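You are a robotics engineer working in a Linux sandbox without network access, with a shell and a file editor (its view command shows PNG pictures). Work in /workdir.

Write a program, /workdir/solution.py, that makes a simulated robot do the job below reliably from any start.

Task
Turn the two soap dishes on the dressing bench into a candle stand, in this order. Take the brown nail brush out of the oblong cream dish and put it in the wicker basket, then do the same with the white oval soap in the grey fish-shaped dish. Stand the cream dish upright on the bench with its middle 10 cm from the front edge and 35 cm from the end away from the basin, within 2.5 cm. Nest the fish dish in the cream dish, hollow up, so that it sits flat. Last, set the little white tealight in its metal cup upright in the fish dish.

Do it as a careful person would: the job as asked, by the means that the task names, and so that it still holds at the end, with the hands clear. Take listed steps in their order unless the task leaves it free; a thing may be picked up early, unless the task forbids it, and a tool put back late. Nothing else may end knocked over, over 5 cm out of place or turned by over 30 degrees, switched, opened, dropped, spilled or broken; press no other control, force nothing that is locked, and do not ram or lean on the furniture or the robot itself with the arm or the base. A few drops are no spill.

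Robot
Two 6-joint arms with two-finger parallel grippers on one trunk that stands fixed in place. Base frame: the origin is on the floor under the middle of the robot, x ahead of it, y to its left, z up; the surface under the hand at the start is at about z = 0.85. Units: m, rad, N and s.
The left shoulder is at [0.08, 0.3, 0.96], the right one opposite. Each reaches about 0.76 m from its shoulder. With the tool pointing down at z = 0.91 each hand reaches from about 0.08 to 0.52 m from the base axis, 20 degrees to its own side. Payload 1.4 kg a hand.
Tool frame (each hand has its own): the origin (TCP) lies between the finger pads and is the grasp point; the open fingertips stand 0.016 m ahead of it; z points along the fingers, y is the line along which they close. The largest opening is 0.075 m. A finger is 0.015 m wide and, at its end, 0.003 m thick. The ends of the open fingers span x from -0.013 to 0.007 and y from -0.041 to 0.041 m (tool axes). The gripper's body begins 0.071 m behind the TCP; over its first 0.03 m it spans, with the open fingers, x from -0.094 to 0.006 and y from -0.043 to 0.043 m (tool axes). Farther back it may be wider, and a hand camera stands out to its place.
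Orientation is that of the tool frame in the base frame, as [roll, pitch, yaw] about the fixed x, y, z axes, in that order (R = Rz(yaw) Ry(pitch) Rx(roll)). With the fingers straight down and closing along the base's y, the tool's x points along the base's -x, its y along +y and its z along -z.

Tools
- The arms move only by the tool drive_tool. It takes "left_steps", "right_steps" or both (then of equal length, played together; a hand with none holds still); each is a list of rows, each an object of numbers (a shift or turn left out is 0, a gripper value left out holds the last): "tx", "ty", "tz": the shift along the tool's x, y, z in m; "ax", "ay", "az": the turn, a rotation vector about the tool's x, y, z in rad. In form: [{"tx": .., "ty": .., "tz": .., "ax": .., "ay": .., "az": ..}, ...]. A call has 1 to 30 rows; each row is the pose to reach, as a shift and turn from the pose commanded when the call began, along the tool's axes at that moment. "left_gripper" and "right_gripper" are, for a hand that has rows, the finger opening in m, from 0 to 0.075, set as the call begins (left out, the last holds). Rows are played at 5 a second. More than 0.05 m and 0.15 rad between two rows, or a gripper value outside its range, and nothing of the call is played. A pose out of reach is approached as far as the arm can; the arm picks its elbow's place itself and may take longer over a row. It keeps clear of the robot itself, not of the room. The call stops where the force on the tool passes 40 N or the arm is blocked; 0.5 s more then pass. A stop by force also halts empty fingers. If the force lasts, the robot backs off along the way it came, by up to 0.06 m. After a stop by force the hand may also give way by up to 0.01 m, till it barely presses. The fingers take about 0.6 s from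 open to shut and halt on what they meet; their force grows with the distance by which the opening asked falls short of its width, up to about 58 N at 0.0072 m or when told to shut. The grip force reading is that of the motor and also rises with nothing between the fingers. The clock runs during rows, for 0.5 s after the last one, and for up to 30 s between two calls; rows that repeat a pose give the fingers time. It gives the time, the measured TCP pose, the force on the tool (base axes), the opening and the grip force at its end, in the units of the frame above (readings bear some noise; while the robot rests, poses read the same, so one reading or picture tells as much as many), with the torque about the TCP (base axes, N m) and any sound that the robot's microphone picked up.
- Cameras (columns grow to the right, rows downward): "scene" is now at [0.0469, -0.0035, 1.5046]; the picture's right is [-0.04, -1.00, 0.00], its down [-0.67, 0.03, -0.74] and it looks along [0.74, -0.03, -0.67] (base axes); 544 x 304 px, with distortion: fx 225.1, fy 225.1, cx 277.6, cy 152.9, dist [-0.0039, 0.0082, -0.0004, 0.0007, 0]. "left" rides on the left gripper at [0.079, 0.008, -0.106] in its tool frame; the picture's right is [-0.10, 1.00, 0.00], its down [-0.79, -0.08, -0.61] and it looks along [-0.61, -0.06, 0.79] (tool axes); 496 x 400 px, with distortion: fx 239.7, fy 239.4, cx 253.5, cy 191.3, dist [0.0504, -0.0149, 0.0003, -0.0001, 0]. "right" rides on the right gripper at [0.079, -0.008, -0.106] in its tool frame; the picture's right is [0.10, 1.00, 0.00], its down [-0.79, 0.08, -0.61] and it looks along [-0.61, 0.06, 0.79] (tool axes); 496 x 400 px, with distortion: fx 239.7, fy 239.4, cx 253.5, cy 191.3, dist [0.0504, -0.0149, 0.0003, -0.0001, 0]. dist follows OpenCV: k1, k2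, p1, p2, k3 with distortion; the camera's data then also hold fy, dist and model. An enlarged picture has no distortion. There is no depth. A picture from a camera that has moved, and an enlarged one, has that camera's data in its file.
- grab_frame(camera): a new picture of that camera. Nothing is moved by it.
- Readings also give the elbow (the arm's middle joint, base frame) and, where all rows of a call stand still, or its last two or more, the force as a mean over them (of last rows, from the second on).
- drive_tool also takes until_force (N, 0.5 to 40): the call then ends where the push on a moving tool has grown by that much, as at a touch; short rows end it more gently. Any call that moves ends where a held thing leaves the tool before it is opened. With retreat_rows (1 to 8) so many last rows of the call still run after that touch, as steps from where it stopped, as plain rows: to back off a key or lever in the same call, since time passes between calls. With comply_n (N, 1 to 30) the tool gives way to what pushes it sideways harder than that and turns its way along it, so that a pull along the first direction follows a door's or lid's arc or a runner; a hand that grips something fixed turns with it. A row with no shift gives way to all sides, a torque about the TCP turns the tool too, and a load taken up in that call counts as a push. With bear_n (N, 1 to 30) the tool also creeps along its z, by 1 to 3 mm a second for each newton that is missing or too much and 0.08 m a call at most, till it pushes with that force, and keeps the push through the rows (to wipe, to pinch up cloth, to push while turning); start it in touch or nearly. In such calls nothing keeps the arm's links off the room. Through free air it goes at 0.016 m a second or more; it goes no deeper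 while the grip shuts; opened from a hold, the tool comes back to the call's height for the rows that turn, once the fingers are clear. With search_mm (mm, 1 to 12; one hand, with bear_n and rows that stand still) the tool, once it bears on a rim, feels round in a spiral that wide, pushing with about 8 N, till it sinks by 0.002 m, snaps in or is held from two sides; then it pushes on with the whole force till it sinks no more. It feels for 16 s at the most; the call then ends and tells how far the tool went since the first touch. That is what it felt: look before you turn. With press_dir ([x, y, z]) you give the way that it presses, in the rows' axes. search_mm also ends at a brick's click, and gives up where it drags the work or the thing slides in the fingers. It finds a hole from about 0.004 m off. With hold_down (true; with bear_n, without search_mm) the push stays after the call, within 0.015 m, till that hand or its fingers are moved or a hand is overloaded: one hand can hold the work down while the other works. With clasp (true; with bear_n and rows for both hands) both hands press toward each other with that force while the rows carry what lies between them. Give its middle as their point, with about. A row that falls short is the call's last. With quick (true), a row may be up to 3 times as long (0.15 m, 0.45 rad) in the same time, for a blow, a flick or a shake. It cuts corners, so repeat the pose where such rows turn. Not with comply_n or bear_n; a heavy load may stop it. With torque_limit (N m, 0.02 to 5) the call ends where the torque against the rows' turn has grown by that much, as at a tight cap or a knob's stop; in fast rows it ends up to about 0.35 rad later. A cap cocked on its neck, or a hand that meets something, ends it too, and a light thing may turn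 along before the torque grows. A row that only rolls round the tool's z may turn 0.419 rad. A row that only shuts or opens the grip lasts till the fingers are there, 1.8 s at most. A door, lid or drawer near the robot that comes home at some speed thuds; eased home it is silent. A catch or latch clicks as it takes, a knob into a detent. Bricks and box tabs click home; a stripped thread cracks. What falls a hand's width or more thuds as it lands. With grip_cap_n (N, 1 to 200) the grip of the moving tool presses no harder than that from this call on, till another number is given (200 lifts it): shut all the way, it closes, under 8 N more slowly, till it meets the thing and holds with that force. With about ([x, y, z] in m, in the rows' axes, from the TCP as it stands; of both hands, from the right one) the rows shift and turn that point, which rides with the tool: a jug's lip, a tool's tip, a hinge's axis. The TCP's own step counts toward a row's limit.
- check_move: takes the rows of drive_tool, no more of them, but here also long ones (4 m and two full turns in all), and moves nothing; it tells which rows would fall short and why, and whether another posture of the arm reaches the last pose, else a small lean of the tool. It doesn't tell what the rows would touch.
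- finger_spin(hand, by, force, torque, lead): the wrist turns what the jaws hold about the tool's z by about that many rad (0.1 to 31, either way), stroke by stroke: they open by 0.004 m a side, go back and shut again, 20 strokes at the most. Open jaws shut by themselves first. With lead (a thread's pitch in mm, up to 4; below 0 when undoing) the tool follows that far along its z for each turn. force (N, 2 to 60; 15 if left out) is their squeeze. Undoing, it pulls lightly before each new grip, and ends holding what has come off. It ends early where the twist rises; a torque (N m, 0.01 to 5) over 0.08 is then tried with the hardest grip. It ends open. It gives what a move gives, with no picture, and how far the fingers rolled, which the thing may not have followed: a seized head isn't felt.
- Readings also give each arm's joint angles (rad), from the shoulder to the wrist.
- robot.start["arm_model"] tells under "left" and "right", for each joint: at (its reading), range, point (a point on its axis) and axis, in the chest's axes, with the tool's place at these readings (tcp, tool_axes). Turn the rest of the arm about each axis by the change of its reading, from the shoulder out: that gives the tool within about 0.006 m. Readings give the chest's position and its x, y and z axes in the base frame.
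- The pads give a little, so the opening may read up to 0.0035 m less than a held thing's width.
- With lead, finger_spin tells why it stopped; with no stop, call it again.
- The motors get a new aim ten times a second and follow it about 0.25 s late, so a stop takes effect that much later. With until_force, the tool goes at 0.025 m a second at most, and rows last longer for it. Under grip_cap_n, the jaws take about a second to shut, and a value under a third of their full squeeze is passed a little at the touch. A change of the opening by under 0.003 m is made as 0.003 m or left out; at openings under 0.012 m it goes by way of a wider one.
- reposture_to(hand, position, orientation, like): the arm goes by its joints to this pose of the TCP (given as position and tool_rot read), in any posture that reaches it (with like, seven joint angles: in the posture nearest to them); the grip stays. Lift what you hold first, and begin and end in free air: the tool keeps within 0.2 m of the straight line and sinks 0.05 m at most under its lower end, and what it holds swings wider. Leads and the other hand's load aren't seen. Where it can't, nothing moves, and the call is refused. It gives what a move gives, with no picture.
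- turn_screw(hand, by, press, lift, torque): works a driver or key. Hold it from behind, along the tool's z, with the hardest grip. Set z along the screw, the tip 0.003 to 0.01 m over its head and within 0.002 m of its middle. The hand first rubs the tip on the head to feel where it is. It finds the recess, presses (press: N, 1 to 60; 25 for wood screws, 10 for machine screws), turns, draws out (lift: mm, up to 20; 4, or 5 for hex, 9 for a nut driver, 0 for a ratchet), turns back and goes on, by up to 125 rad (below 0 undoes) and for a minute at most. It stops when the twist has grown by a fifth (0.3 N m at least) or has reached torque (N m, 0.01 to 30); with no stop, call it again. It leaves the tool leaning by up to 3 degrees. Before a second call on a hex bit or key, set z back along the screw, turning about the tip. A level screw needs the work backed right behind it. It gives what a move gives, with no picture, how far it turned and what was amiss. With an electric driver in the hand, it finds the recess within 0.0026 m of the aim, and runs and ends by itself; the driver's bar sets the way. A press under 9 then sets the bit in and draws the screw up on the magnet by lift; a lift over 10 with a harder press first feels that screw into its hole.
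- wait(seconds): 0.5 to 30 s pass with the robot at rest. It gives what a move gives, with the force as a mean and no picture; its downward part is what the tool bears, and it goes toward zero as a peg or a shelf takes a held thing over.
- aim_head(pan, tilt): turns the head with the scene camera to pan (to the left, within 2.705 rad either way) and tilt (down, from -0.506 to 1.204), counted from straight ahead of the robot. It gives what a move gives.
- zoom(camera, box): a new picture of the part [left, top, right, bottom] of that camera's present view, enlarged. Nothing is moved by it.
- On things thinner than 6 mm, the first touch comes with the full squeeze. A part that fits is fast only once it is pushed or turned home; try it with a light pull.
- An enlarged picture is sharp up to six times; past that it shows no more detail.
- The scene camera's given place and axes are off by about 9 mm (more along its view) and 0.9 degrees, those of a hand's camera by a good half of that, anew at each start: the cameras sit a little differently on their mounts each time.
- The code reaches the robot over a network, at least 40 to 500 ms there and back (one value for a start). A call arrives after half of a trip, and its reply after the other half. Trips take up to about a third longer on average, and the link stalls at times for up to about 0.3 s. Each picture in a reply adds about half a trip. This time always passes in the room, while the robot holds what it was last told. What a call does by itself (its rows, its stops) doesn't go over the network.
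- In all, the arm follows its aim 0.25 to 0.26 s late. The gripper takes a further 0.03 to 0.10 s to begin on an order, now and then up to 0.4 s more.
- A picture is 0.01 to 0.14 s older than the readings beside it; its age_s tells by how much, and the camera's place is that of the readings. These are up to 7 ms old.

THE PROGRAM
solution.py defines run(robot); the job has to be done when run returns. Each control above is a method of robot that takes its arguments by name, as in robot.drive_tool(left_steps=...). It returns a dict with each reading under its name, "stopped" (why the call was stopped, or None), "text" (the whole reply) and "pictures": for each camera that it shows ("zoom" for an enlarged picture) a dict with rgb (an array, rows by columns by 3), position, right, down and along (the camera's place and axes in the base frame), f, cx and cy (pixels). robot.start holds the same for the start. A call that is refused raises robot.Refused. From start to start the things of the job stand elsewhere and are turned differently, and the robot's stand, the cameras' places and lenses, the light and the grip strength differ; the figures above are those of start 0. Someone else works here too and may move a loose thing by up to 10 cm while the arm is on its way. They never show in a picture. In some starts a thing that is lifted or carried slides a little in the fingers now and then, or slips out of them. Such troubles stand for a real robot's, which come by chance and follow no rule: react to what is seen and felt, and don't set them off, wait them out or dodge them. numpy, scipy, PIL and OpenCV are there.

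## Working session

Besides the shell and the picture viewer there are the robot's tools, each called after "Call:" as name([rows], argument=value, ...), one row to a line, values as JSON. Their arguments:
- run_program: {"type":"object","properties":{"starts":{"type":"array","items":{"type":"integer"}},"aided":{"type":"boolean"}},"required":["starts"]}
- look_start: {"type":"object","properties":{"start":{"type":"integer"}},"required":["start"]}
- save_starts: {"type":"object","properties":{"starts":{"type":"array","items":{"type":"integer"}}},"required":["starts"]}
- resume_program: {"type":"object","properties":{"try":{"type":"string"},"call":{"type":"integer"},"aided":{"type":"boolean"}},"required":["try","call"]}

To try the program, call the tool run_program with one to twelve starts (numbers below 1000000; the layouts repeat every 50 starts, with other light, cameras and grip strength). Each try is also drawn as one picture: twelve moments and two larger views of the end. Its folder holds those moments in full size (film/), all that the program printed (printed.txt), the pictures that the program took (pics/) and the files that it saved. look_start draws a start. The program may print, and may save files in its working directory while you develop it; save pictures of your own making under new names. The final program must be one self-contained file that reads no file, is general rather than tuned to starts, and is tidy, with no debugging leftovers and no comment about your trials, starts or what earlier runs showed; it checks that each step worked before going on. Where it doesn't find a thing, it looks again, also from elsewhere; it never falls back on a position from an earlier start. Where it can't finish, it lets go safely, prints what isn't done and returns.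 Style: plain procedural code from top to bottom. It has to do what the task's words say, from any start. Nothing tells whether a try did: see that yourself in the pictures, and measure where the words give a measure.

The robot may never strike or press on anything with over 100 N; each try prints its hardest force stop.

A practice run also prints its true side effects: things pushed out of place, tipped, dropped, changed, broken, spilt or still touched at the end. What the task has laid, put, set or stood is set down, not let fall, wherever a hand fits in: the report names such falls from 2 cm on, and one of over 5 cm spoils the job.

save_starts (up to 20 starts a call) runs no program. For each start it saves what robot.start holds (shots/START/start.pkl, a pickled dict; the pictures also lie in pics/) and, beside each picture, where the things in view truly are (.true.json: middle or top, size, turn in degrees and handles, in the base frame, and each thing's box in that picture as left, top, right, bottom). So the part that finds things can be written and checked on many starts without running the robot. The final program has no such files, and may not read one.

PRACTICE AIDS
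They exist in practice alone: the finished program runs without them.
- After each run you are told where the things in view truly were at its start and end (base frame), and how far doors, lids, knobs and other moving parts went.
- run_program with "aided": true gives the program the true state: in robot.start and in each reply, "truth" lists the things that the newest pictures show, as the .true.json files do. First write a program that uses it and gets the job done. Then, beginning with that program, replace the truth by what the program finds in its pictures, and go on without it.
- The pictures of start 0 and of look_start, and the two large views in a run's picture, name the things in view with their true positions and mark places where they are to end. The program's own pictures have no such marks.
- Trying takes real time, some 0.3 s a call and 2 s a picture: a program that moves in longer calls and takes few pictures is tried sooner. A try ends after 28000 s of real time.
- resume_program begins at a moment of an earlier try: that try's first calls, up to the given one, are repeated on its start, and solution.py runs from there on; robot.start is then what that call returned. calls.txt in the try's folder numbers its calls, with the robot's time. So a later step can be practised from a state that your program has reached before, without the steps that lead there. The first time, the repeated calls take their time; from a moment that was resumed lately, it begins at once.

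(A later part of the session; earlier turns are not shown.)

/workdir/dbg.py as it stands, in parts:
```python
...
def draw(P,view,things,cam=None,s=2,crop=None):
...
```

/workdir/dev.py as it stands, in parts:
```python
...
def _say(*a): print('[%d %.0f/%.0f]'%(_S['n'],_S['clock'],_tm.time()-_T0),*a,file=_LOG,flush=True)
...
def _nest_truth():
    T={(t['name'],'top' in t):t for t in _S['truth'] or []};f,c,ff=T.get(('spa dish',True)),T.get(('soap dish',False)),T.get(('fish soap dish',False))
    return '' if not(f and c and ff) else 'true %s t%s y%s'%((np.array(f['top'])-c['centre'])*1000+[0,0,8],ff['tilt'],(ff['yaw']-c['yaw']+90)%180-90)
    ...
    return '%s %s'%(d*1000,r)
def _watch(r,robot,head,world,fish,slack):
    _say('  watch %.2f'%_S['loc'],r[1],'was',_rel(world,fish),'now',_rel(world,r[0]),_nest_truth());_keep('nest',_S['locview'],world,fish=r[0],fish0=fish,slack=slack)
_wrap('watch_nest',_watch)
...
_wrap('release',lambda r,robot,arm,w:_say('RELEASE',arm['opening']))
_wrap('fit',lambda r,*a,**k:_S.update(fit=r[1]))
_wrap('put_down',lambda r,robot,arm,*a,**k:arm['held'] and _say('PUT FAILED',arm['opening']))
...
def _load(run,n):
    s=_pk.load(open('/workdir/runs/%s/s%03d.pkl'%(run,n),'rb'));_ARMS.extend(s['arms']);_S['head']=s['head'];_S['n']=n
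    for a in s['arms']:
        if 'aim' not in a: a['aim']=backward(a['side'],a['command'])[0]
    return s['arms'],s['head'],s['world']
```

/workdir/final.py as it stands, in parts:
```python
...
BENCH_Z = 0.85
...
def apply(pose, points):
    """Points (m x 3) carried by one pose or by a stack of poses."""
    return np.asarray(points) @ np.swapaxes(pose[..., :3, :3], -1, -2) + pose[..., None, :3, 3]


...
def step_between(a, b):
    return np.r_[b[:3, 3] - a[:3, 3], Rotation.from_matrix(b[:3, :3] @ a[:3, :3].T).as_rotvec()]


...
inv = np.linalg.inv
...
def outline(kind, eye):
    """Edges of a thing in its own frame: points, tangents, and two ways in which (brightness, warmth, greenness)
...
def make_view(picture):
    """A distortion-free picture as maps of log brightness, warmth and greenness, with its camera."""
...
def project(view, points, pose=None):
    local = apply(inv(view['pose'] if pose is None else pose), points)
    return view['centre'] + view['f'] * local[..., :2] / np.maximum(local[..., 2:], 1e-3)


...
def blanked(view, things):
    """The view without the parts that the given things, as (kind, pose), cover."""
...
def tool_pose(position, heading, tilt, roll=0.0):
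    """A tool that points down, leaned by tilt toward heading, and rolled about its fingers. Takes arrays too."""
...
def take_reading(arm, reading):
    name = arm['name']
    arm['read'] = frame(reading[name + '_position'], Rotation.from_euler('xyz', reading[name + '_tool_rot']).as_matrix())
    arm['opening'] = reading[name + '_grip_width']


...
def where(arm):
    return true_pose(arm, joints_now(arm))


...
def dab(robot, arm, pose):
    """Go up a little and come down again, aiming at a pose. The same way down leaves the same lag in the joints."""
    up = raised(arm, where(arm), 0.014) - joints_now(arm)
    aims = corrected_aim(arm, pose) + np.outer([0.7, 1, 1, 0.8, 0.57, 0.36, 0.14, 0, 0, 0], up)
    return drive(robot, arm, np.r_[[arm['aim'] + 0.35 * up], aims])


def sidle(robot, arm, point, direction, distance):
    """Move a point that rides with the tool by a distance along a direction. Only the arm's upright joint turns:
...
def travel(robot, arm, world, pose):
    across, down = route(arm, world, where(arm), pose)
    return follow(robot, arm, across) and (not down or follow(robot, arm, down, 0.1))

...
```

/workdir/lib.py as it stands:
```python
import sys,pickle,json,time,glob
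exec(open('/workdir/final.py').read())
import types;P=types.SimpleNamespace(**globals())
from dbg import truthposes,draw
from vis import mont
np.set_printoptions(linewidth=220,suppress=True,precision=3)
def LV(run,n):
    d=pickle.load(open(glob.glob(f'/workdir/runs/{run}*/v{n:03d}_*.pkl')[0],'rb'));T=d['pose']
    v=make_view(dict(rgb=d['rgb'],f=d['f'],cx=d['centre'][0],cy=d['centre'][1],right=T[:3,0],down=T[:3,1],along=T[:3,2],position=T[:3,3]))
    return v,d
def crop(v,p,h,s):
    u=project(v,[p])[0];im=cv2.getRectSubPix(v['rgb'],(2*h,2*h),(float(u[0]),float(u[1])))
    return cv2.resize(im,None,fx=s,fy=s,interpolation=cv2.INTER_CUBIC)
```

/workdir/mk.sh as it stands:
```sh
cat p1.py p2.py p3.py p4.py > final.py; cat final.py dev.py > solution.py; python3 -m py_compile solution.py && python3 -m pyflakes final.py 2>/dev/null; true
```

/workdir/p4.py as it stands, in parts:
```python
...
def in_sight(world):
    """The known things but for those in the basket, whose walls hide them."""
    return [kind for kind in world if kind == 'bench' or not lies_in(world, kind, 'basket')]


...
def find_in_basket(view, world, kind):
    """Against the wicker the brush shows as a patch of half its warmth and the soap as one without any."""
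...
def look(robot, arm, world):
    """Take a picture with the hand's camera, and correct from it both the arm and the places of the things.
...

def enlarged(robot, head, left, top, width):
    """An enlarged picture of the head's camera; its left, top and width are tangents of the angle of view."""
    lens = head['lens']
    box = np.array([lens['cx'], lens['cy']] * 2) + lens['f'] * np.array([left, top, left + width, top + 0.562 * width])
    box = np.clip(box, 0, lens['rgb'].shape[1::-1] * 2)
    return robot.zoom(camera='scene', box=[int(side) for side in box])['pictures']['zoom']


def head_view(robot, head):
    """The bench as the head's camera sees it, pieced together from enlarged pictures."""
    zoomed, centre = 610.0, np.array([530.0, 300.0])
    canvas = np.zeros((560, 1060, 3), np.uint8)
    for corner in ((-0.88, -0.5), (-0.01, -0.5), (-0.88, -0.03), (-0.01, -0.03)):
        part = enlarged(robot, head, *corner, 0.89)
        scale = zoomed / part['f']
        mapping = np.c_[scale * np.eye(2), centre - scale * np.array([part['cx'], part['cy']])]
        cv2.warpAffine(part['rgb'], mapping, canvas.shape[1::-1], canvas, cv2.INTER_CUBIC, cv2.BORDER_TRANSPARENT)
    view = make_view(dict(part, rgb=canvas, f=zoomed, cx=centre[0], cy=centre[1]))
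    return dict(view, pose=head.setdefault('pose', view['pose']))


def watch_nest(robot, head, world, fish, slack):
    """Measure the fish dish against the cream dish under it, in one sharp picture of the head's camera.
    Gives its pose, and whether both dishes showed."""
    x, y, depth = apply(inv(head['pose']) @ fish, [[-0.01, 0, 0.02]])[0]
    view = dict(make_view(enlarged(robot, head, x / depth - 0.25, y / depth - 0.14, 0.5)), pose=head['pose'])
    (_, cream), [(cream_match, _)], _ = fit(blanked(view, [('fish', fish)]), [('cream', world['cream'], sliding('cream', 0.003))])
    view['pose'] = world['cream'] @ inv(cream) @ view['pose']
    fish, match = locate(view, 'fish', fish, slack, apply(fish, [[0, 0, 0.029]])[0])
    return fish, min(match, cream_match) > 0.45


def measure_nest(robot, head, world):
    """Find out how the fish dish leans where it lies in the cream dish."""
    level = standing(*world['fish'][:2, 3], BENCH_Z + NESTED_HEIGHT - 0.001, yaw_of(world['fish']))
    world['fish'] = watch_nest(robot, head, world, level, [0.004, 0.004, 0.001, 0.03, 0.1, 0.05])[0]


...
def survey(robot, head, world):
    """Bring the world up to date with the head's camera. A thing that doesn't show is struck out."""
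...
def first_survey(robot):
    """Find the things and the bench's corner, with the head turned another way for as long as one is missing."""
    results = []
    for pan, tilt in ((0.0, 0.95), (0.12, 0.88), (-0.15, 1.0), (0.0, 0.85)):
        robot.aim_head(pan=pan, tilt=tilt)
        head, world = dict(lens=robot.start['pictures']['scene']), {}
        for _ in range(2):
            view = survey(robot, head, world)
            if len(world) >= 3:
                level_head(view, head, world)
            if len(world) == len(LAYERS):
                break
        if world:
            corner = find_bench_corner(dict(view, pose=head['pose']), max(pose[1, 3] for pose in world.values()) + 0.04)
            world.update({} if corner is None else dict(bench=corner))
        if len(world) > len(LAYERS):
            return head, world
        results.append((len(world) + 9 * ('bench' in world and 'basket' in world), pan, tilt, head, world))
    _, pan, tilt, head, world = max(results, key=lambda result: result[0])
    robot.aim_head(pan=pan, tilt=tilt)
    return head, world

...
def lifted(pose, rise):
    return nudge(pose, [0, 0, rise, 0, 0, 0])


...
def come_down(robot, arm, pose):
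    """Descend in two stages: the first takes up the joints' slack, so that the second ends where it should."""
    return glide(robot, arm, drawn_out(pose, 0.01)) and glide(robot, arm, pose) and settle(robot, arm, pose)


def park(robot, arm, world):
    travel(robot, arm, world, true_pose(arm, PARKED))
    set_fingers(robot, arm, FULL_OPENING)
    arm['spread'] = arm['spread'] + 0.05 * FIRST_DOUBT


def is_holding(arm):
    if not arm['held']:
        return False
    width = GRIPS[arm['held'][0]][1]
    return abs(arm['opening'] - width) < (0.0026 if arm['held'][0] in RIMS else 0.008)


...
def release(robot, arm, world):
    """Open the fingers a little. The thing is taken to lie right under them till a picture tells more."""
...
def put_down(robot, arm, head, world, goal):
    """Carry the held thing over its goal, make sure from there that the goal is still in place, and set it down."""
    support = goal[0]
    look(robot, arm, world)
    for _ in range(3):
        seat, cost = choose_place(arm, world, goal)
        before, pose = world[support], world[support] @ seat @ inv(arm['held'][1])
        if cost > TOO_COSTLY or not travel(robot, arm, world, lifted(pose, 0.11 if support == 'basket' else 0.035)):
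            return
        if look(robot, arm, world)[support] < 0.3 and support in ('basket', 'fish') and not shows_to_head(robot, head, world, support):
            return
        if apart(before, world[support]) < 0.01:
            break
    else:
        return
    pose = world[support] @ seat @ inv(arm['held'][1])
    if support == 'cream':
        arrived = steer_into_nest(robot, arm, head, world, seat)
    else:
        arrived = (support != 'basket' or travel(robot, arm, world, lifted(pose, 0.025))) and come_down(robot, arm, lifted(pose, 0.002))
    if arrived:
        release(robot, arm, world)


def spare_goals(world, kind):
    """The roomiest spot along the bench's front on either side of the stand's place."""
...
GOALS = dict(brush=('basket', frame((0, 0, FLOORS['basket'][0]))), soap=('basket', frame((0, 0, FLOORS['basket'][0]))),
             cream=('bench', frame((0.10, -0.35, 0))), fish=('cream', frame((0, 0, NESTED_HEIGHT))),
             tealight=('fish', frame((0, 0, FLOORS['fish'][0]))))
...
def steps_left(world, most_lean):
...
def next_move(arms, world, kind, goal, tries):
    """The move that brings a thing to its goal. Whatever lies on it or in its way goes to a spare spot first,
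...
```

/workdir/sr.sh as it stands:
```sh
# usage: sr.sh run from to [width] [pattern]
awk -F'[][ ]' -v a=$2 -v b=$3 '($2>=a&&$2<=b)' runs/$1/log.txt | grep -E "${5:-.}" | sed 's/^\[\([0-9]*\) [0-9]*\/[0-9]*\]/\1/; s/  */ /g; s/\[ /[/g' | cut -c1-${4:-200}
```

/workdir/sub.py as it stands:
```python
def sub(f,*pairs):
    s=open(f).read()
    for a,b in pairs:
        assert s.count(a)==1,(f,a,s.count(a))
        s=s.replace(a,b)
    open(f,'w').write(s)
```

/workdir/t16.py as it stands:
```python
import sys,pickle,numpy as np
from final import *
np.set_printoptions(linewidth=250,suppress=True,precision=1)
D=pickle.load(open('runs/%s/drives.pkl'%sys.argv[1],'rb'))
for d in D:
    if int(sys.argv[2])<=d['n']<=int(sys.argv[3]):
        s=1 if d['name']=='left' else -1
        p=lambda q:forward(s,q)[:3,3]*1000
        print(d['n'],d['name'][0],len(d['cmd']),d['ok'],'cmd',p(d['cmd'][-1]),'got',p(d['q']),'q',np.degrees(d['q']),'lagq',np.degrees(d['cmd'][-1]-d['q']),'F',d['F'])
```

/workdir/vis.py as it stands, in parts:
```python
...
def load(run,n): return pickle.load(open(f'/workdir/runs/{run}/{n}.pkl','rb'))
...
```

```bash
cd /workdir && sh sr.sh 027_start330 356 390 210 | grep -v '|' | cut -c1-200;  python3 t16.py 027_start330 372 379 | cut -c1-200 | sed 's/  */ /g; s/\[ /[/g'; sh sr.sh 027_start330 290 310 210 | grep -v '|' | cut -c1-200
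```

```text
356 watch 0.76 True was [-0.7 -0.1 14. ] [0. 0. 1.4] now [-0.8 0.1 14.3] [1.2 0.6 0.8] true [0. -1. 15.] t0 y1.0
356 survey bas(705.5 136.7 850.0 y86) tea(472.5 -157.5 850.0 y-0) ben(388.0 470.0 850.0 y-0) bru(688.9 157.8 859.5 y-4) soa(726.2 77.9 858.0 y-93) cre(488.5 124.9 850.0 y-178) fis(487.6 125.0 864.3 y3
356 MOVE tealight left fish [0.0, 0.0] 1.09
360 look left tcp (460.1 -143.1 934.1 y136 l131.3) corr [-0.3 -0.5 -3.7 0.1 0.4 -0.2] tea 0.82/0 ben 0.29/0
364 look left tcp (467.3 -152.6 905.4 y133 l135.7) corr [-0.3 0.4 -0.1 -0.2 0.1 -0.2] tea 0.76/0 ben 0.69/0
366 down left True (467.9 -152.2 867.4 y133 l136.4) miss [0.1 -0.6 0.4 0. 0.1 0. ] lag [-0.3 1.9 -9.8] F [0.1, -0.3, 0.8]
367 shut 0.0374 7.9
367 PICK tealight True 0.0374
369 look left tcp (466.1 -150.9 875.1 y133 l137.7) corr [0.2 0.6 -0.5 -0. 0. -0. ] ben 0.82/0
369 held 0.76 [-1.3 -0.9 -1.3 0. 0. 0. ] (469.9 -156.4 859.4 y-0 l1.3) tealight true [0.481, -0.171, 0.867] yaw 168.0 tilt 1 foot 0.858
372 look left tcp (490.1 130.9 919.4 y92 l138.4) corr [2. -0.5 0.8 0.7 -0. 0.2] bas 0.45/1 ben 0.35/0 cre 0.62/1 fis 0.41/1
372 held 0.76 [-0.5 -0.2 -0.5 0. 0. 0. ] (488.9 124.5 904.3 y-42 l2.1) tealight true [0.502, 0.11, 0.911] yaw 126.0 tilt 2 foot 0.901
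374 down left True (490.0 132.4 885.3 y90 l137.6) miss [1.3 -0.6 1.3 -0.1 -0.2 -0.2] lag [-1.2 0.8 -6.4] F [-0.5, 0.2, 1.6]
375 RELEASE 0.0515
386 watch 0.74 True was [-0.8 -2. 14. ] [0. 0. 2.7] now [0.4 0.3 12.6] [5.7 0.6 0.6] true [0. 0. 15.] t6 y1.0
386 survey bas(705.6 136.7 850.0 y86) ben(388.0 470.0 850.0 y-0) bru(688.9 157.8 859.5 y-4) soa(726.2 77.9 858.0 y-93) cre(490.2 124.5 850.0 y-178) fis(490.6 124.7 862.6 y2 l5.7) tea(492.9 122.1 868.3
386 end 1636s real cpu 108 MB 212
373 l 7 True cmd [501.6 119.3 892.9] got [501.3 119.1 898.1] q [13.1 41.5 69.7 58.8 49.4 -72.1] lagq [-0.2 1.1 -0.5 0.4 -0.7 -0.6] F [-1.1, 0.1, 0.9]
374 l 6 True cmd [501.3 120.3 876.9] got [502.5 119.5 883.3] q [12.8 43.5 69.9 58.1 48.7 -73.3] lagq [-0.2 0.8 0.2 -0. -0.5 -0.3] F [-0.5, 0.2, 1.6]
375 l 3 True cmd [501.3 120.3 876.9] got [502.4 118.2 882.7] q [12.8 43.4 70.3 57.5 48.3 -73.1] lagq [-0.3 0.9 -0.3 0.6 -0.2 -0.5] F [1.8, 0.0, 2.6]
376 l 6 True cmd [501.9 120.5 892.9] got [500.2 119.7 891.6] q [12.7 43.5 68. 60.9 48.2 -73.4] lagq [-0.1 0.3 -0.7 0.5 -0. -0.3] F [-3.3, -0.1, -1.5]
377 l 6 True cmd [502.3 120.8 922.9] got [499.4 120.2 914.7] q [12.6 43.5 62.8 66.9 48.2 -73.3] lagq [-0.1 -0.2 -1.5 1. -0. -0.4] F [-0.6, -0.2, -1.9]
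379 l 36 True cmd [182.7 454.8 1037.9] got [183.8 454.8 1036.8] q [-51.3 -8. 98.5 86.3 90. -0.1] lagq [-0.1 -0.2 -0.1 0.2 0.3 0.3] F [2.3, 1.4, 1.6]
292 down right True (486.1 84.1 898.6 y170 l143.4) miss [-1.3 -0.7 -2. -0. 0.2 -0.1] lag [9. 5.9 9.8] F [-4.5, -2.5, -2.7]
293 look right tcp (485.5 84.3 898.1 y170 l143.4) corr [0.7 0.8 1.5 -0. -0.1 0.1] bas 0.67/0 cre 0.60/0
293 held 0.71 [-0.1 0.1 0.3 0.2 -0.1 0.1] (486.8 125.7 868.3 y1 l0.1) fish true [0.49, 0.115, 0.882] yaw -179.0 tilt 1 foot 0.866
294 watch 0.81 False was [-1.2 0.6 18.3] [-0.1 0. -0.3] now [-1.4 2. 18.8] [-0.4 0.6 0.3] true [0. 2. 17.] t1 y-1.0
294 PUT FAILED 0.0036
295 look right tcp (485.6 84.4 898.0 y170 l143.4) corr [0.1 0.1 -0.1 -0. -0.1 -0. ] bas 0.66/0 cre 0.63/0
295 held 0.73 [-0.1 0.2 0.3 -0. -0. 0.1] (487.2 126.0 868.1 y1 l0.1) fish true [0.49, 0.115, 0.882] yaw -179.0 tilt 1 foot 0.866
295 place 88.73 (100.0 -130.0 -0.0 y3 l0.0)
295 PUT FAILED 0.0036
296 look right tcp (485.7 84.5 898.0 y170 l143.3) corr [0.1 0.1 -0.1 -0. -0.1 -0. ] bas 0.67/0 cre 0.64/0
296 held 0.72 [-0. -0.1 -0.2 0. -0. -0.1] (487.2 125.9 868.1 y1 l0.2) fish true [0.49, 0.115, 0.882] yaw -179.0 tilt 1 foot 0.866
299 look right tcp (477.8 -81.2 911.1 y169 l144.9) corr [0.6 2.9 0.3 0.4 0. -0. ] bas 0.80/1 tea 0.89/1 cre 0.40/0
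299 held 0.64 [-0.1 1. 3.5 -0.6 -1.8 -0.2] (481.2 -38.2 878.2 y-0 l0.5) fish true [0.482, -0.05, 0.893] yaw 180.0 tilt 1 foot 0.877
301 down right True (484.8 -83.2 884.7 y169 l145.2) miss [1.2 -0.9 0.2 -0.1 0. 0. ] lag [8.3 3. 4.7] F [1.2, 0.6, 0.4]
302 RELEASE 0.0176
310 survey bas(705.6 136.7 850.0 y86) tea(472.5 -157.4 850.0 y-0) ben(388.0 470.0 850.0 y-0) bru(688.9 157.8 859.5 y-4) soa(726.2 77.9 858.0 y-93) cre(488.3 125.2 850.0 y-178) fis(490.1 -40.2 850.0 y-
310 MOVE fish left cream [0.00088, 0.0] 1.15
```

```bash
cd /workdir && sh sr.sh 027_start358 124 185 170 | grep -v '|' | sed 's/fish true.*yaw/yaw/; s/was.*now//' | cut -c1-150
```

```text
124 down left True (496.3 248.2 882.0 y-174 l153.6) miss [0.2 -0.3 -1.2 -0.2 0.2 -0.1] lag [-2.7 -3.3 -5.8] F [0.4, 0.9, 2.1]
125 shut 0.0034 34.6
125 PICK fish True 0.0034
127 look left tcp (490.7 248.1 889.0 y-174 l154.7) corr [0.2 0.3 -0.1 0.2 0. 0. ] bas 0.77/0 cre 0.44/0
127 held 0.72 [-0.4 -0.4 -1.7 1.5 -0.7 -0.8] (492.6 204.1 858.8 y1 l2.3) yaw 180.0 tilt 2 foot 0.855
130 look left tcp (493.1 109.8 920.9 y-177 l157.1) corr [3.1 0.1 -1.8 0.1 0.1 -0.3] bas 0.53/1 cre 0.51/1
130 held 0.75 [0.1 0.4 -0.6 -0.5 0.2 0.5] (493.0 68.0 888.8 y-2 l2.4) yaw 178.0 tilt 3 foot 0.884
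132 down left True (490.2 105.9 899.7 y-175 l154.7) miss [0.5 1.1 1. -0. -0.2 0.4] lag [2.2 -6.5 12.5] F [5.7, -1.9, -1.7]
133 look left tcp (491.0 107.5 900.2 y-175 l154.6) corr [0.3 0.4 -0.5 0.1 0. -0.1] bas 0.67/0 cre 0.58/0
133 held 0.73 [-0. 0.5 -0.3 -0.2 -0.4 -0.6] (493.2 65.3 869.5 y1 l0.5) yaw 179.0 tilt 0 foot 0.868
134 watch 0.74 True  [1. 0.4 19.2] [0.3 0.2 0.2] true [1. 0. 19.] t0 y0.0
135 dab [0.4 -0. 4. 0.1 0.2 0.3]
136 dab [0.3 -0.2 3.2 0.1 0.1 0.2]
137 dab [-0.7 -0. -0.8 0.1 0.2 0.2]
138 sidle 0.7
139 look left tcp (489.4 106.9 896.6 y-175 l154.5) corr [-0.4 -2. 0.9 -0. -0.1 -0.1] bas 0.69/1 cre 0.57/0
139 held 0.75 [-0.2 1. -2.1 -0.6 -0.6 -0. ] (491.3 66.3 867.6 y1 l1.2) yaw 179.0 tilt 0 foot 0.865
140 watch 0.73 True  [-1. -0. 17.2] [0.8 -0.3 0.6] true [0. -1. 15.] t0 y0.0
146 sidle 1.0
147 look left tcp (489.5 108.7 896.6 y-174 l154.6) corr [-0.4 -1.2 0.1 -0. 0. -0.1] bas 0.69/0 cre 0.48/0
147 held 0.74 [0.1 0.4 -0.8 -0.1 -0. -0.1] (491.1 68.8 868.1 y1 l1.1) yaw 179.0 tilt 0 foot 0.865
148 watch 0.73 True  [-1.4 1.3 17.5] [0.8 -0.1 -0. ] true [0. 1. 15.] t0 y0.0
149 dab [1.2 4.8 3. 0.7 -0.1 0.4]
150 dab [2.1 2.4 2.5 0.6 -0.4 0.3]
151 dab [2.3 -0.2 1.6 0.2 -0.3 0.1]
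154 sidle -1.5
155 look left tcp (491.3 106.8 896.0 y-174 l154.3) corr [-0.5 0.4 -0.6 0.1 -0.1 0.4] bas 0.66/2 cre 0.51/2
155 held 0.75 [0.1 -0.2 -0. 0.2 0. 0.1] (493.1 66.7 867.7 y1 l1.3) yaw 179.0 tilt 1 foot 0.864
156 watch 0.77 True  [-1.7 -0.3 17.7] [0.5 -0.3 2.8] true [0. 0. 15.] t1 y3.0
157 dab [-1.6 1.2 1.5 0.9 -0.4 2.2]
158 dab [3.7 -0.9 2.1 0.5 -1.6 1.6]
159 dab [-0.6 -0. 1.1 0.8 -0.7 0.9]
161 sidle 0.6
162 look left tcp (492.9 106.4 896.5 y-176 l154.4) corr [-1.4 -1.9 0.1 0.1 0.1 -0. ] bas 0.64/1 cre 0.52/1
162 held 0.73 [-0.2 0.1 -0.6 -0.1 -0.3 -0. ] (493.6 66.7 868.6 y-0 l2.0) yaw 177.0 tilt 1 foot 0.864
163 watch 0.75 True  [-2.1 -0.8 18.6] [0.9 -0.7 2.7] true [1. -1. 15.] t1 y3.0
164 dab [-1.3 1.3 2.7 1.3 -0.9 2.2]
165 dab [4.2 -0.5 2.8 0.5 -1.8 1.6]
166 dab [-0.3 -0.1 1.4 -0. -0.6 1. ]
168 sidle 0.3
169 look left tcp (494.7 106.8 896.0 y-177 l153.8) corr [-1.4 -1.2 0.2 0. 0.1 0.1] bas 0.66/1 cre 0.50/1
169 held 0.73 [-0. 0.4 -0.7 -0.2 -0. 0.1] (494.1 67.2 869.2 y-2 l1.7) yaw 176.0 tilt 2 foot 0.862
170 watch 0.75 True  [-2.8 -0.8 19. ] [0.1 -0.4 3.2] true [0. 0. 15.] t2 y4.0
171 dab [-0.7 0.6 4.2 0.5 -0.8 2.1]
172 dab [4.4 -1.3 2.4 -0.1 -1.8 1.6]
173 dab [-0. 0.5 1.8 -0.3 -0.6 1.4]
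173 sidle -0.0
174 RELEASE 0.0174
185 watch 0.80 True  [0.4 -0. 14.4] [-1.3 -0.8 5.6] true [0. 0. 14.] t2 y6.0
185 survey bas(692.3 66.3 850.0 y91) tea(523.9 -278.2 850.0 y-0) ben(386.7 412.0 850.0 y1) bru(672.5 107.6 859.5 y0) soa(720.1 26.2 858.0 y96) cre(502
185 MOVE tealight right fish [0.0, 0.0] 1.01
```

```bash
cd /workdir && export OMP_NUM_THREADS=1 && cat > t29.py <<'E'
from lib import *
ims=[]
for run,n in (('027_start358',147),('027_start337',135)):
    v,d=LV(run,n);F=d['tool']@d['held'][1];C=d['world']['cream']
    vb=blanked(v,[('fish',F)])
    im=draw(P,vb,[('cream',C)],s=3)
    for u in project(v,apply(F,outline('fish',apply(inv(F),[v['pose'][:3,3]])[0])[0])): cv2.circle(im,(int((u[0]+.5)*3),int((u[1]+.5)*3)),1,(255,255,0),-1)
    u=project(v,[F[:3,3]])[0]*3
    ims.append(cv2.getRectSubPix(im,(640,760),(float(u[0]),float(u[1]))))
cv2.imwrite('o.png',np.hstack(ims)[...,::-1])
E
python3 t29.py
```

```text
(no output)
```

View /workdir/o.png

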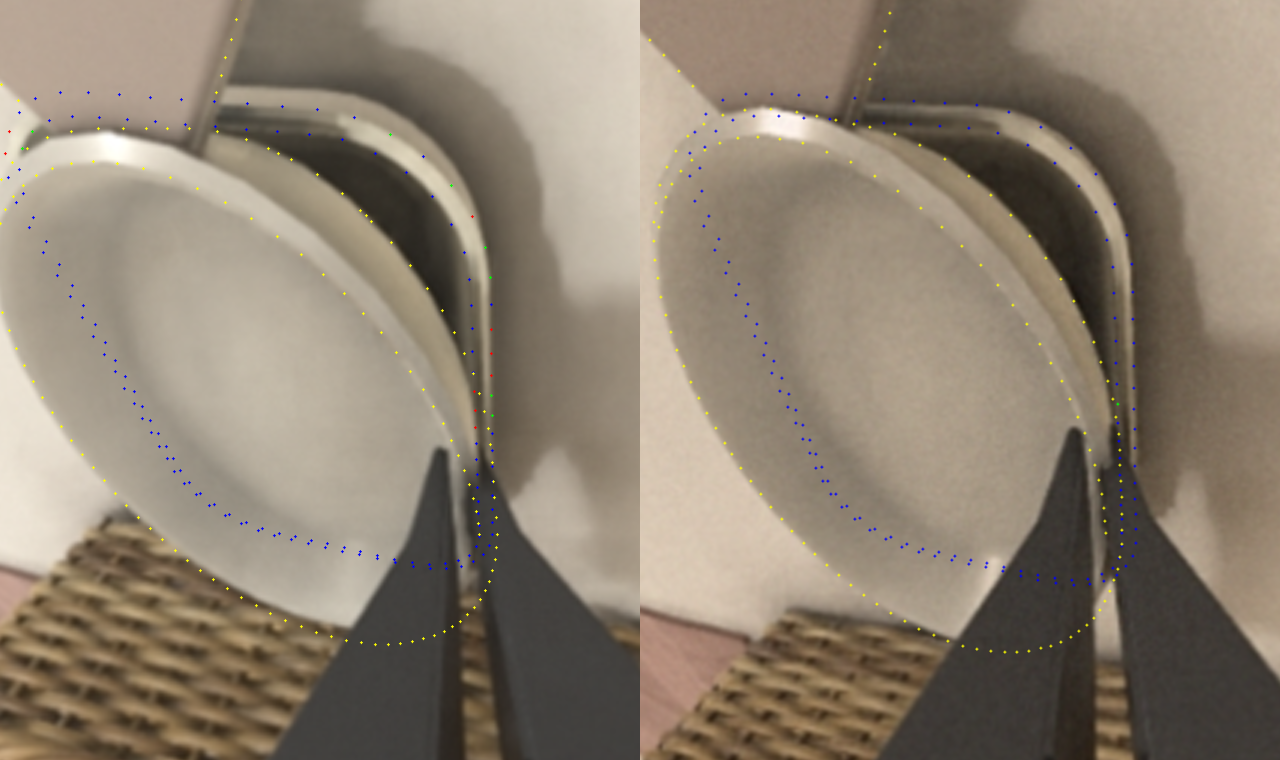

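```bash
cd /workdir && cp p4.py old/p4_before_side.py && python3 - <<'E'
from sub import sub
sub('p4.py',
('''def enlarged(robot, head, left, top, width):
    """An enlarged picture of the head's camera; its left, top and width are tangents of the angle of view."""
    lens = head['lens']
    box = np.array([lens['cx'], lens['cy']] * 2) + lens['f'] * np.array([left, top, left + width, top + 0.562 * width])
    box = np.clip(box, 0, lens['rgb'].shape[1::-1] * 2)
    return robot.zoom(camera='scene', box=[int(side) for side in box])['pictures']['zoom']
''','''def enlarged(robot, camera, x, y, width):
    """An enlarged picture of a camera; its middle and its width are tangents of the angle of view."""
    lens = robot.start['pictures'][camera]
    size = lens['rgb'].shape[1::-1]
    half = 0.5 * width * np.array(size) / size[0]
    box = np.array([lens['cx'], lens['cy']] * 2) + lens['f'] * np.r_[[x, y] - half, [x, y] + half]
    return robot.zoom(camera=camera, box=[int(side) for side in np.clip(box, 0, size * 2)])['pictures']['zoom']
'''),
('''    for corner in ((-0.88, -0.5), (-0.01, -0.5), (-0.88, -0.03), (-0.01, -0.03)):
        part = enlarged(robot, head, *corner, 0.89)
''','''    for x, y in ((-0.435, -0.25), (0.435, -0.25), (-0.435, 0.22), (0.435, 0.22)):
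        part = enlarged(robot, 'scene', x, y, 0.89)
'''),
('''def watch_nest(robot, head, world, fish, slack):
    """Measure the fish dish against the cream dish under it, in one sharp picture of the head's camera.
    Gives its pose, and whether both dishes showed."""
    x, y, depth = apply(inv(head['pose']) @ fish, [[-0.01, 0, 0.02]])[0]
    view = dict(make_view(enlarged(robot, head, x / depth - 0.25, y / depth - 0.14, 0.5)), pose=head['pose'])
''','''def watch_nest(robot, camera, camera_pose, world, fish, slack):
    """Measure the fish dish against the cream dish under it, in one sharp picture.
    Gives its pose, and whether both dishes showed."""
    x, y, depth = apply(inv(camera_pose) @ fish, [[-0.01, 0, 0.02]])[0]
    view = dict(make_view(enlarged(robot, camera, x / depth, y / depth, max(0.5, 0.24 / depth))), pose=camera_pose)
'''),
("watch_nest(robot, head, world, level, [","watch_nest(robot, 'scene', head['pose'], world, level, ["),
("head, world = dict(lens=robot.start['pictures']['scene']), {}","head, world = {}, {}"),
)
E
grep -n "head\b" p4.py | head -50; sed -i "s/def _watch(r,robot,head,world,fish,slack):/def _watch(r,robot,cam,campose,world,fish,slack):/; s/_say('  watch %.2f'%_S\['loc'\]/_say('  watch %s %.2f %.2f'%(cam[0],_S['loc'],_S['crm'])/; s/_wrap('fit',lambda r,\*a,\*\*k:_S.update(fit=r\[1\]))/_wrap('fit',lambda r,v,th,*a,**k:_S.update(fit=r[1],**(dict(crm=r[1][0][0]) if th[0][0]=='cream' else {})))/" dev.py; grep -n "crm" dev.py | cut -c1-120
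```

```text
136:# ---------------------------------------------------------------- the head camera
147:def head_view(robot, head):
148:    """The bench as the head's camera sees it, pieced together from enlarged pictures."""
157:    return dict(view, pose=head.setdefault('pose', view['pose']))
171:def measure_nest(robot, head, world):
174:    world['fish'] = watch_nest(robot, 'scene', head['pose'], world, level, [0.004, 0.004, 0.001, 0.03, 0.1, 0.05])[0]
177:def shows_to_head(robot, head, world, kind):
178:    """Whether the head's camera shows a thing, where it was or elsewhere."""
179:    view = head_view(robot, head)
183:def level_head(view, head, world):
184:    """Correct the head camera's height and lean from the sizes and shapes of the things on the bench."""
188:    head['pose'] = poses[0]
192:def survey(robot, head, world):
193:    """Bring the world up to date with the head's camera. A thing that doesn't show is struck out."""
194:    view = head_view(robot, head)
209:        measure_nest(robot, head, world)
214:    """Find the things and the bench's corner, with the head turned another way for as long as one is missing."""
217:        robot.aim_head(pan=pan, tilt=tilt)
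218:        head, world = {}, {}
220:            view = survey(robot, head, world)
222:                level_head(view, head, world)
226:            corner = find_bench_corner(dict(view, pose=head['pose']), max(pose[1, 3] for pose in world.values()) + 0.04)
229:            return head, world
230:        results.append((len(world) + 9 * ('bench' in world and 'basket' in world), pan, tilt, head, world))
231:    _, pan, tilt, head, world = max(results, key=lambda result: result[0])
232:    robot.aim_head(pan=pan, tilt=tilt)
233:    return head, world
313:def steer_into_nest(robot, arm, head, world, seat):
315:    The hand's camera shows best how far it is off lengthwise, the head's how far sideways and in height."""
320:        fish, seen = watch_nest(robot, head, world, where(arm) @ arm['held'][1], [0.0001, 0.002, 0.001, 0.01, 0.01, 0.02])
340:def put_down(robot, arm, head, world, goal):
349:        if look(robot, arm, world)[support] < 0.3 and support in ('basket', 'fish') and not shows_to_head(robot, head, world, support):
357:        arrived = steer_into_nest(robot, arm, head, world, seat)
375:def move(robot, arm, head, world, kind, goal):
380:                put_down(robot, arm, head, world, target)
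457:def work(robot, arms, head, world):
474:        move(robot, arm, head, world, kind, goal)
476:        view = survey(robot, head, world)
491:    head, world = first_survey(robot)
493:        work(robot, arms, head, world)
56:    _say('  watch %s %.2f %.2f'%(cam[0],_S['loc'],_S['crm']),r[1],'was',_rel(world,fish),'now',_rel(world,r[0]),_nest
71:_wrap('fit',lambda r,v,th,*a,**k:_S.update(fit=r[1],**(dict(crm=r[1][0][0]) if th[0][0]=='cream' else {})))
```

```bash
cd /workdir && python3 - <<'E'
import re
s=open('p4.py').read()
a=s.index('def steer_into_nest');b=s.index('def put_down')
s=s[:a]+'''def take_post(robot, helper, arm, world):
    """Bring the idle hand's camera to where it sees the cream dish from the side."""
    aside = world['cream'][:3, 1] * np.sign(world['cream'][1, 1]) * helper['side']
    x, y, _ = where(arm)[:3, 3] + 0.2 * aside
    return travel(robot, helper, world, tool_pose((x, y, BENCH_Z + 0.145), np.arctan2(-aside[1], -aside[0]), 0.62))


def steer_into_nest(robot, arm, helper, head, world, seat):
    """Bring the fish dish to just above the very middle of the cream dish's rim; nowhere else does it rest flat.
    The head's camera shows best how far it is off sideways, the idle hand's how far lengthwise and in height."""
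    if not take_post(robot, helper, arm, world):
        return False
    look(robot, helper, dict(world))
    if not come_down(robot, arm, lifted(world['cream'] @ seat @ inv(arm['held'][1]), 0.005)):
        return False
    look(robot, arm, world)
    fish, _ = watch_nest(robot, 'scene', head['pose'], world, where(arm) @ arm['held'][1], [0.001, 0.002, 0.001, 0.01, 0.01, 0.02])
    for attempt in range(6):
        fish, seen = watch_nest(robot, helper['name'], helper['view']['pose'], world, fish, [0.002, 0.0005, 0.002, 0.01, 0.01, 0.01])
        if not seen:
            return False
        aim, in_hand = lifted(world['cream'] @ seat, 0.002), inv(where(arm)) @ fish
        tolerance = np.array([0.0003, 0.0018, 0.0012, 0.02, 0.02, 0.04]) * (1 + 0.15 * attempt)

        def miss():
            return step_between(inv(aim) @ where(arm) @ in_hand, np.eye(4))
        if (np.abs(miss()) < tolerance).all():
            break
        for _ in range(3):
            if (np.abs(miss()) < tolerance + [0.0007, 0, 0, 0, 0, 0]).all():
                break
            if not dab(robot, arm, aim @ inv(in_hand)):
                return False
        if not sidle(robot, arm, (where(arm) @ in_hand)[:3, 3], aim[:3, 0], np.clip(miss()[0], -0.0015, 0.0015)):
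            return False
        fish = where(arm) @ in_hand
    return is_holding(arm)


'''+s[b:]
open('p4.py','w').write(s)
from sub import sub
sub('p4.py',("def put_down(robot, arm, head, world, goal):","def put_down(robot, arm, helper, head, world, goal):"),
("        arrived = steer_into_nest(robot, arm, head, world, seat)\n","        arrived = steer_into_nest(robot, arm, helper, head, world, seat)\n"),
("""    if arrived:
        release(robot, arm, world)
""","""    if arrived:
        release(robot, arm, world)
    if support == 'cream':
        park(robot, helper, world)
"""),
("def move(robot, arm, head, world, kind, goal):","def move(robot, arm, helper, head, world, kind, goal):"),
("put_down(robot, arm, head, world, target)","put_down(robot, arm, helper, head, world, target)"),
("move(robot, arm, head, world, kind, goal)\n        last","move(robot, arm, arms[arm is arms[0]], head, world, kind, goal)\n        last"))
E
cat > e3.py <<'E'
def work(robot, arms, head, world):
    tries=collections.Counter()
    while steps_left(world,1)[0]!='fish' and sum(tries.values())<8:
        k=steps_left(world,1)[0];tries[k]+=1
        cost, arm, kind, goal = next_move(arms, world, k, GOALS[k], tries)
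        move(robot, arm, arms[arm is arms[0]], head, world, kind, goal);view=survey(robot, head, world)
        if kind not in in_sight(world): find_in_basket(view, world, kind)
    for i in range(4):
        _say('EXP',i)
        cost, arm, kind, goal = next_move(arms, world, 'fish', GOALS['fish'], tries)
        tries[kind, arm['name']] += 1
        move(robot, arm, arms[arm is arms[0]], head, world, kind, goal);survey(robot, head, world)
        _say('RESULT',_nest_truth())
E
cat > e2.py <<'E'
def _run0(robot):
    arms,head,world=_load('027_start358',114)
    for a in arms: take_reading(a,_S0)
    tries=collections.Counter()
    for i in range(2):
        _say('EXP',i)
        cost, arm, kind, goal = next_move(arms, world, 'fish', GOALS['fish'], tries)
        tries[kind, arm['name']] += 3
        move(robot, arm, arms[arm is arms[0]], head, world, kind, goal);survey(robot, head, world)
        _say('RESULT',_nest_truth())
_run1=run
def run(robot):
    global _S0
    _S0=robot.start
    robot.start=_pk.load(open('/workdir/shots/8/start.pkl','rb'))
    _run1(robot)
E
sh mk.sh; cat final.py dev.py e3.py > solution.py; python3 -m py_compile solution.py
```

```text
(no output)
```

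Call:
run_program(starts=[358,323,337,330], aided=true)

```text
start 358: the program ran to its end; ended at 580 s after 282 calls; force stops 0; side effects: none; picture: runs/029_start358/film.png
truly, at the start (base frame, m): worn nail brush middle [0.51, -0.08, 0.876], turned 180.0 degrees; guest basket top [0.7, 0.06, 0.858], turned -90.0 degrees; guest soap middle [0.51, 0.2, 0.871], turned -180.0 degrees; soap dish middle [0.51, -0.08, 0.862], turned 180.0 degrees; dressing bench top top [0.79, -0.36, 0.85], turned -180.0 degrees; fish soap dish middle [0.499, 0.2, 0.865], turned 180.0 degrees; soap dish top [0.51, -0.08, 0.86], turned 180.0 degrees; tealight middle [0.528, -0.283, 0.858], turned 124.0 degrees; spa dish top [0.51, 0.2, 0.854], turned 180.0 degrees; bench top left drawer middle [0.624, 0.171, 0.634], slid to 0.0 (shut 0.0, open 0.43); guest basket middle [0.7, 0.06, 0.9], turned -90.0 degrees; comb middle [0.79, -0.49, 0.852], turned 174.0 degrees; face cloth middle [0.839, -0.266, 0.853], its own corners [[0.997, -0.111, 0.853], [0.695, -0.108, 0.853], [0.687, -0.412, 0.853], [0.989, -0.414, 0.853]], 100% lying open; linen cupboard left door middle [0.434, -0.205, 0.449], turned to 0.0 degrees (shut 0.0, open 100.0)
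truly, at the end (base frame, m): worn nail brush middle [0.68, 0.105, 0.871], turned 173.0 degrees; guest basket top [0.701, 0.059, 0.858], turned -90.0 degrees; guest soap middle [0.765, 0.038, 0.875], turned 118.0 degrees; soap dish middle [0.496, 0.06, 0.862], turned 180.0 degrees; dressing bench top top [0.79, -0.36, 0.85], turned -180.0 degrees; fish soap dish middle [0.489, 0.299, 0.865], turned -178.0 degrees; soap dish top [0.496, 0.06, 0.86], turned 180.0 degrees; tealight middle [0.528, -0.283, 0.858], turned 124.0 degrees; spa dish top [0.499, 0.3, 0.854], turned -178.0 degrees
truly, parts that move: bench top left drawer slides from 0 (shut) to 430 (open) mm: 0 at the start, 0 to 0 on the way, 0 at the end; linen cupboard left door turns from 0 (shut) to 100 (open) degrees: 0 at the start, 0 to 0 on the way, 0 at the end; towel warmer switch turns from -7 (shut) to 7 (open) degrees: -7 at the start, -7 to -7 on the way, -7 at the end; towel warmer door turns from 0 (shut) to 110 (open) degrees: 0 at the start, 0 to 0 on the way, 0 at the end
Not done: nest the fish dish flat in the cream dish
Not done: set the tealight in the fish dish

start 323: the program ran to its end; ended at 598 s after 260 calls; force stops 0; side effects: none; picture: runs/029_start323/film.png
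truly, at the start (base frame, m): worn nail brush middle [0.41, -0.13, 0.876], turned 180.0 degrees; guest basket top [0.6, 0.01, 0.858], turned -90.0 degrees; guest soap middle [0.41, 0.15, 0.871], turned -180.0 degrees; soap dish middle [0.41, -0.13, 0.862], turned 180.0 degrees; fish soap dish middle [0.399, 0.15, 0.865], turned 180.0 degrees; soap dish top [0.41, -0.13, 0.86], turned 180.0 degrees; tealight middle [0.538, -0.18, 0.858], turned -8.0 degrees; spa dish top [0.41, 0.15, 0.854], turned 180.0 degrees; bench top left drawer middle [0.524, 0.121, 0.634], slid to 0.0 (shut 0.0, open 0.43); face cloth middle [0.739, -0.316, 0.853], its own corners [[0.897, -0.161, 0.853], [0.595, -0.158, 0.853], [0.587, -0.462, 0.853], [0.889, -0.464, 0.853]], 100% lying open; guest basket middle [0.6, 0.01, 0.9], turned -90.0 degrees; comb middle [0.69, -0.54, 0.852], turned 174.0 degrees; linen cupboard left door middle [0.334, -0.255, 0.449], turned to 0.0 degrees (shut 0.0, open 100.0); hairbrush middle [0.7, -0.641, 0.87], turned -168.0 degrees; towel warmer door middle [0.427, 0.729, 0.999], turned to 0.0 degrees (shut 0.0, open 110.0)
truly, at the end (base frame, m): worn nail brush middle [0.585, -0.05, 0.871], turned 180.0 degrees; guest basket top [0.6, 0.01, 0.858], turned -90.0 degrees; guest soap middle [0.577, 0.067, 0.875], turned 179.0 degrees; soap dish middle [0.4, 0.011, 0.862], turned 178.0 degrees; dressing bench top top [0.69, -0.41, 0.85], turned -180.0 degrees; fish soap dish middle [0.39, 0.253, 0.865], turned -178.0 degrees; soap dish top [0.4, 0.011, 0.86], turned 178.0 degrees; tealight middle [0.538, -0.18, 0.858], turned -8.0 degrees; spa dish top [0.401, 0.253, 0.854], turned -178.0 degrees; towel warmer door middle [0.427, 0.729, 0.999], turned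 to 0.0 degrees (shut 0.0, open 110.0)
truly, parts that move: bench top left drawer slides from 0 (shut) to 430 (open) mm: 0 at the start, 0 to 0 on the way, 0 at the end; linen cupboard left door turns from 0 (shut) to 100 (open) degrees: 0 at the start, 0 to 0 on the way, 0 at the end; towel warmer door turns from 0 (shut) to 110 (open) degrees: 0 at the start, 0 to 0 on the way, 0 at the end; towel warmer switch turns from -7 (shut) to 7 (open) degrees: -7 at the start, -7 to -7 on the way, -7 at the end
Not done: nest the fish dish flat in the cream dish
Not done: set the tealight in the fish dish

start 337: the program ran to its end; ended at 644 s after 283 calls; force stops 0; side effects: guest soap was let fall 2 cm into its place; picture: runs/029_start337/film.png
truly, at the start (base frame, m): worn nail brush middle [0.46, -0.08, 0.876], turned 180.0 degrees; guest basket top [0.681, 0.065, 0.858], turned 98.0 degrees; guest soap middle [0.46, 0.2, 0.871], turned -180.0 degrees; soap dish middle [0.46, -0.08, 0.862], turned 180.0 degrees; dressing bench top top [0.74, -0.36, 0.85], turned -180.0 degrees; fish soap dish middle [0.449, 0.2, 0.865], turned 180.0 degrees; soap dish top [0.46, -0.08, 0.86], turned 180.0 degrees; tealight middle [0.496, -0.304, 0.858], turned 155.0 degrees; spa dish top [0.46, 0.2, 0.854], turned 180.0 degrees; bench top left drawer middle [0.574, 0.171, 0.634], slid to 0.0 (shut 0.0, open 0.43); guest basket middle [0.681, 0.065, 0.9], turned 98.0 degrees; comb middle [0.74, -0.49, 0.852], turned 174.0 degrees; face cloth middle [0.789, -0.266, 0.853], its own corners [[0.947, -0.111, 0.853], [0.645, -0.108, 0.853], [0.637, -0.412, 0.853], [0.939, -0.414, 0.853]], 100% lying open; hairbrush middle [0.75, -0.591, 0.87],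 turned -168.0 degrees; linen cupboard left door middle [0.384, -0.205, 0.449], turned to 0.0 degrees (shut 0.0, open 100.0)
truly, at the end (base frame, m): worn nail brush middle [0.651, 0.122, 0.871], turned 180.0 degrees; guest basket top [0.681, 0.065, 0.858], turned 98.0 degrees; guest soap middle [0.741, 0.014, 0.875], turned 95.0 degrees; soap dish middle [0.451, 0.063, 0.862], turned 179.0 degrees; dressing bench top top [0.74, -0.36, 0.85], turned -180.0 degrees; fish soap dish middle [0.44, -0.119, 0.865], turned -178.0 degrees; soap dish top [0.451, 0.063, 0.86], turned 179.0 degrees; tealight middle [0.496, -0.304, 0.858], turned 155.0 degrees; spa dish top [0.451, -0.119, 0.854], turned -178.0 degrees; towel warmer switch middle [0.478, 0.63, 0.834], turned to -7.0 degrees (shut -7.0, open 7.0); towel warmer door middle [0.477, 0.779, 0.999], turned to 0.0 degrees (shut 0.0, open 110.0)
truly, parts that move: bench top left drawer slides from 0 (shut) to 430 (open) mm: 0 at the start, 0 to 0 on the way, 0 at the end; linen cupboard left door turns from 0 (shut) to 100 (open) degrees: 0 at the start, 0 to 0 on the way, 0 at the end; towel warmer door turns from 0 (shut) to 110 (open) degrees: 0 at the start, 0 to 0 on the way, 0 at the end; towel warmer switch turns from -7 (shut) to 7 (open) degrees: -7 at the start, -7 to -7 on the way, -7 at the end
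Not done: nest the fish dish flat in the cream dish
Not done: set the tealight in the fish dish

start 330: the program ran to its end; ended at 586 s after 286 calls; force stops 0; side effects: none; picture: runs/029_start330/film.png
truly, at the start (base frame, m): worn nail brush middle [0.51, -0.03, 0.876], turned 180.0 degrees; guest basket top [0.716, 0.123, 0.858], turned -94.0 degrees; guest soap middle [0.51, 0.25, 0.871], turned -180.0 degrees; soap dish middle [0.51, -0.03, 0.862], turned 180.0 degrees; dressing bench top top [0.79, -0.31, 0.85], turned -180.0 degrees; fish soap dish middle [0.499, 0.25, 0.865], turned 180.0 degrees; soap dish top [0.51, -0.03, 0.86], turned 180.0 degrees; tealight middle [0.484, -0.172, 0.858], turned 168.0 degrees; spa dish top [0.51, 0.25, 0.854], turned 180.0 degrees; bench top left drawer middle [0.624, 0.221, 0.634], slid to 0.0 (shut 0.0, open 0.43); guest basket middle [0.716, 0.123, 0.9], turned -94.0 degrees; comb middle [0.79, -0.44, 0.852], turned 174.0 degrees; hairbrush middle [0.8, -0.541, 0.87], turned -168.0 degrees; face cloth middle [0.839, -0.216, 0.853], its own corners [[0.997, -0.061, 0.853], [0.695, -0.058, 0.853], [0.687, -0.362, 0.853], [0.989, -0.364, 0.853]], 100% lying open
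truly, at the end (base frame, m): worn nail brush middle [0.695, 0.14, 0.871], turned -178.0 degrees; guest basket top [0.716, 0.123, 0.858], turned -94.0 degrees; guest soap middle [0.755, 0.201, 0.875], turned 92.0 degrees; soap dish middle [0.498, 0.108, 0.862], turned -179.0 degrees; dressing bench top top [0.79, -0.31, 0.85], turned -180.0 degrees; fish soap dish middle [0.491, 0.328, 0.865], turned -178.0 degrees; soap dish top [0.498, 0.108, 0.86], turned -179.0 degrees; tealight middle [0.484, -0.172, 0.858], turned 168.0 degrees; spa dish top [0.501, 0.328, 0.854], turned -178.0 degrees; towel warmer switch middle [0.528, 0.68, 0.834], turned to -7.0 degrees (shut -7.0, open 7.0)
truly, parts that move: bench top left drawer slides from 0 (shut) to 430 (open) mm: 0 at the start, 0 to 0 on the way, 0 at the end; towel warmer switch turns from -7 (shut) to 7 (open) degrees: -7 at the start, -7 to -7 on the way, -7 at the end; towel warmer door turns from 0 (shut) to 110 (open) degrees: 0 at the start, 0 to 0 on the way, 0 at the end
Not done: nest the fish dish flat in the cream dish
Not done: set the tealight in the fish dish
```

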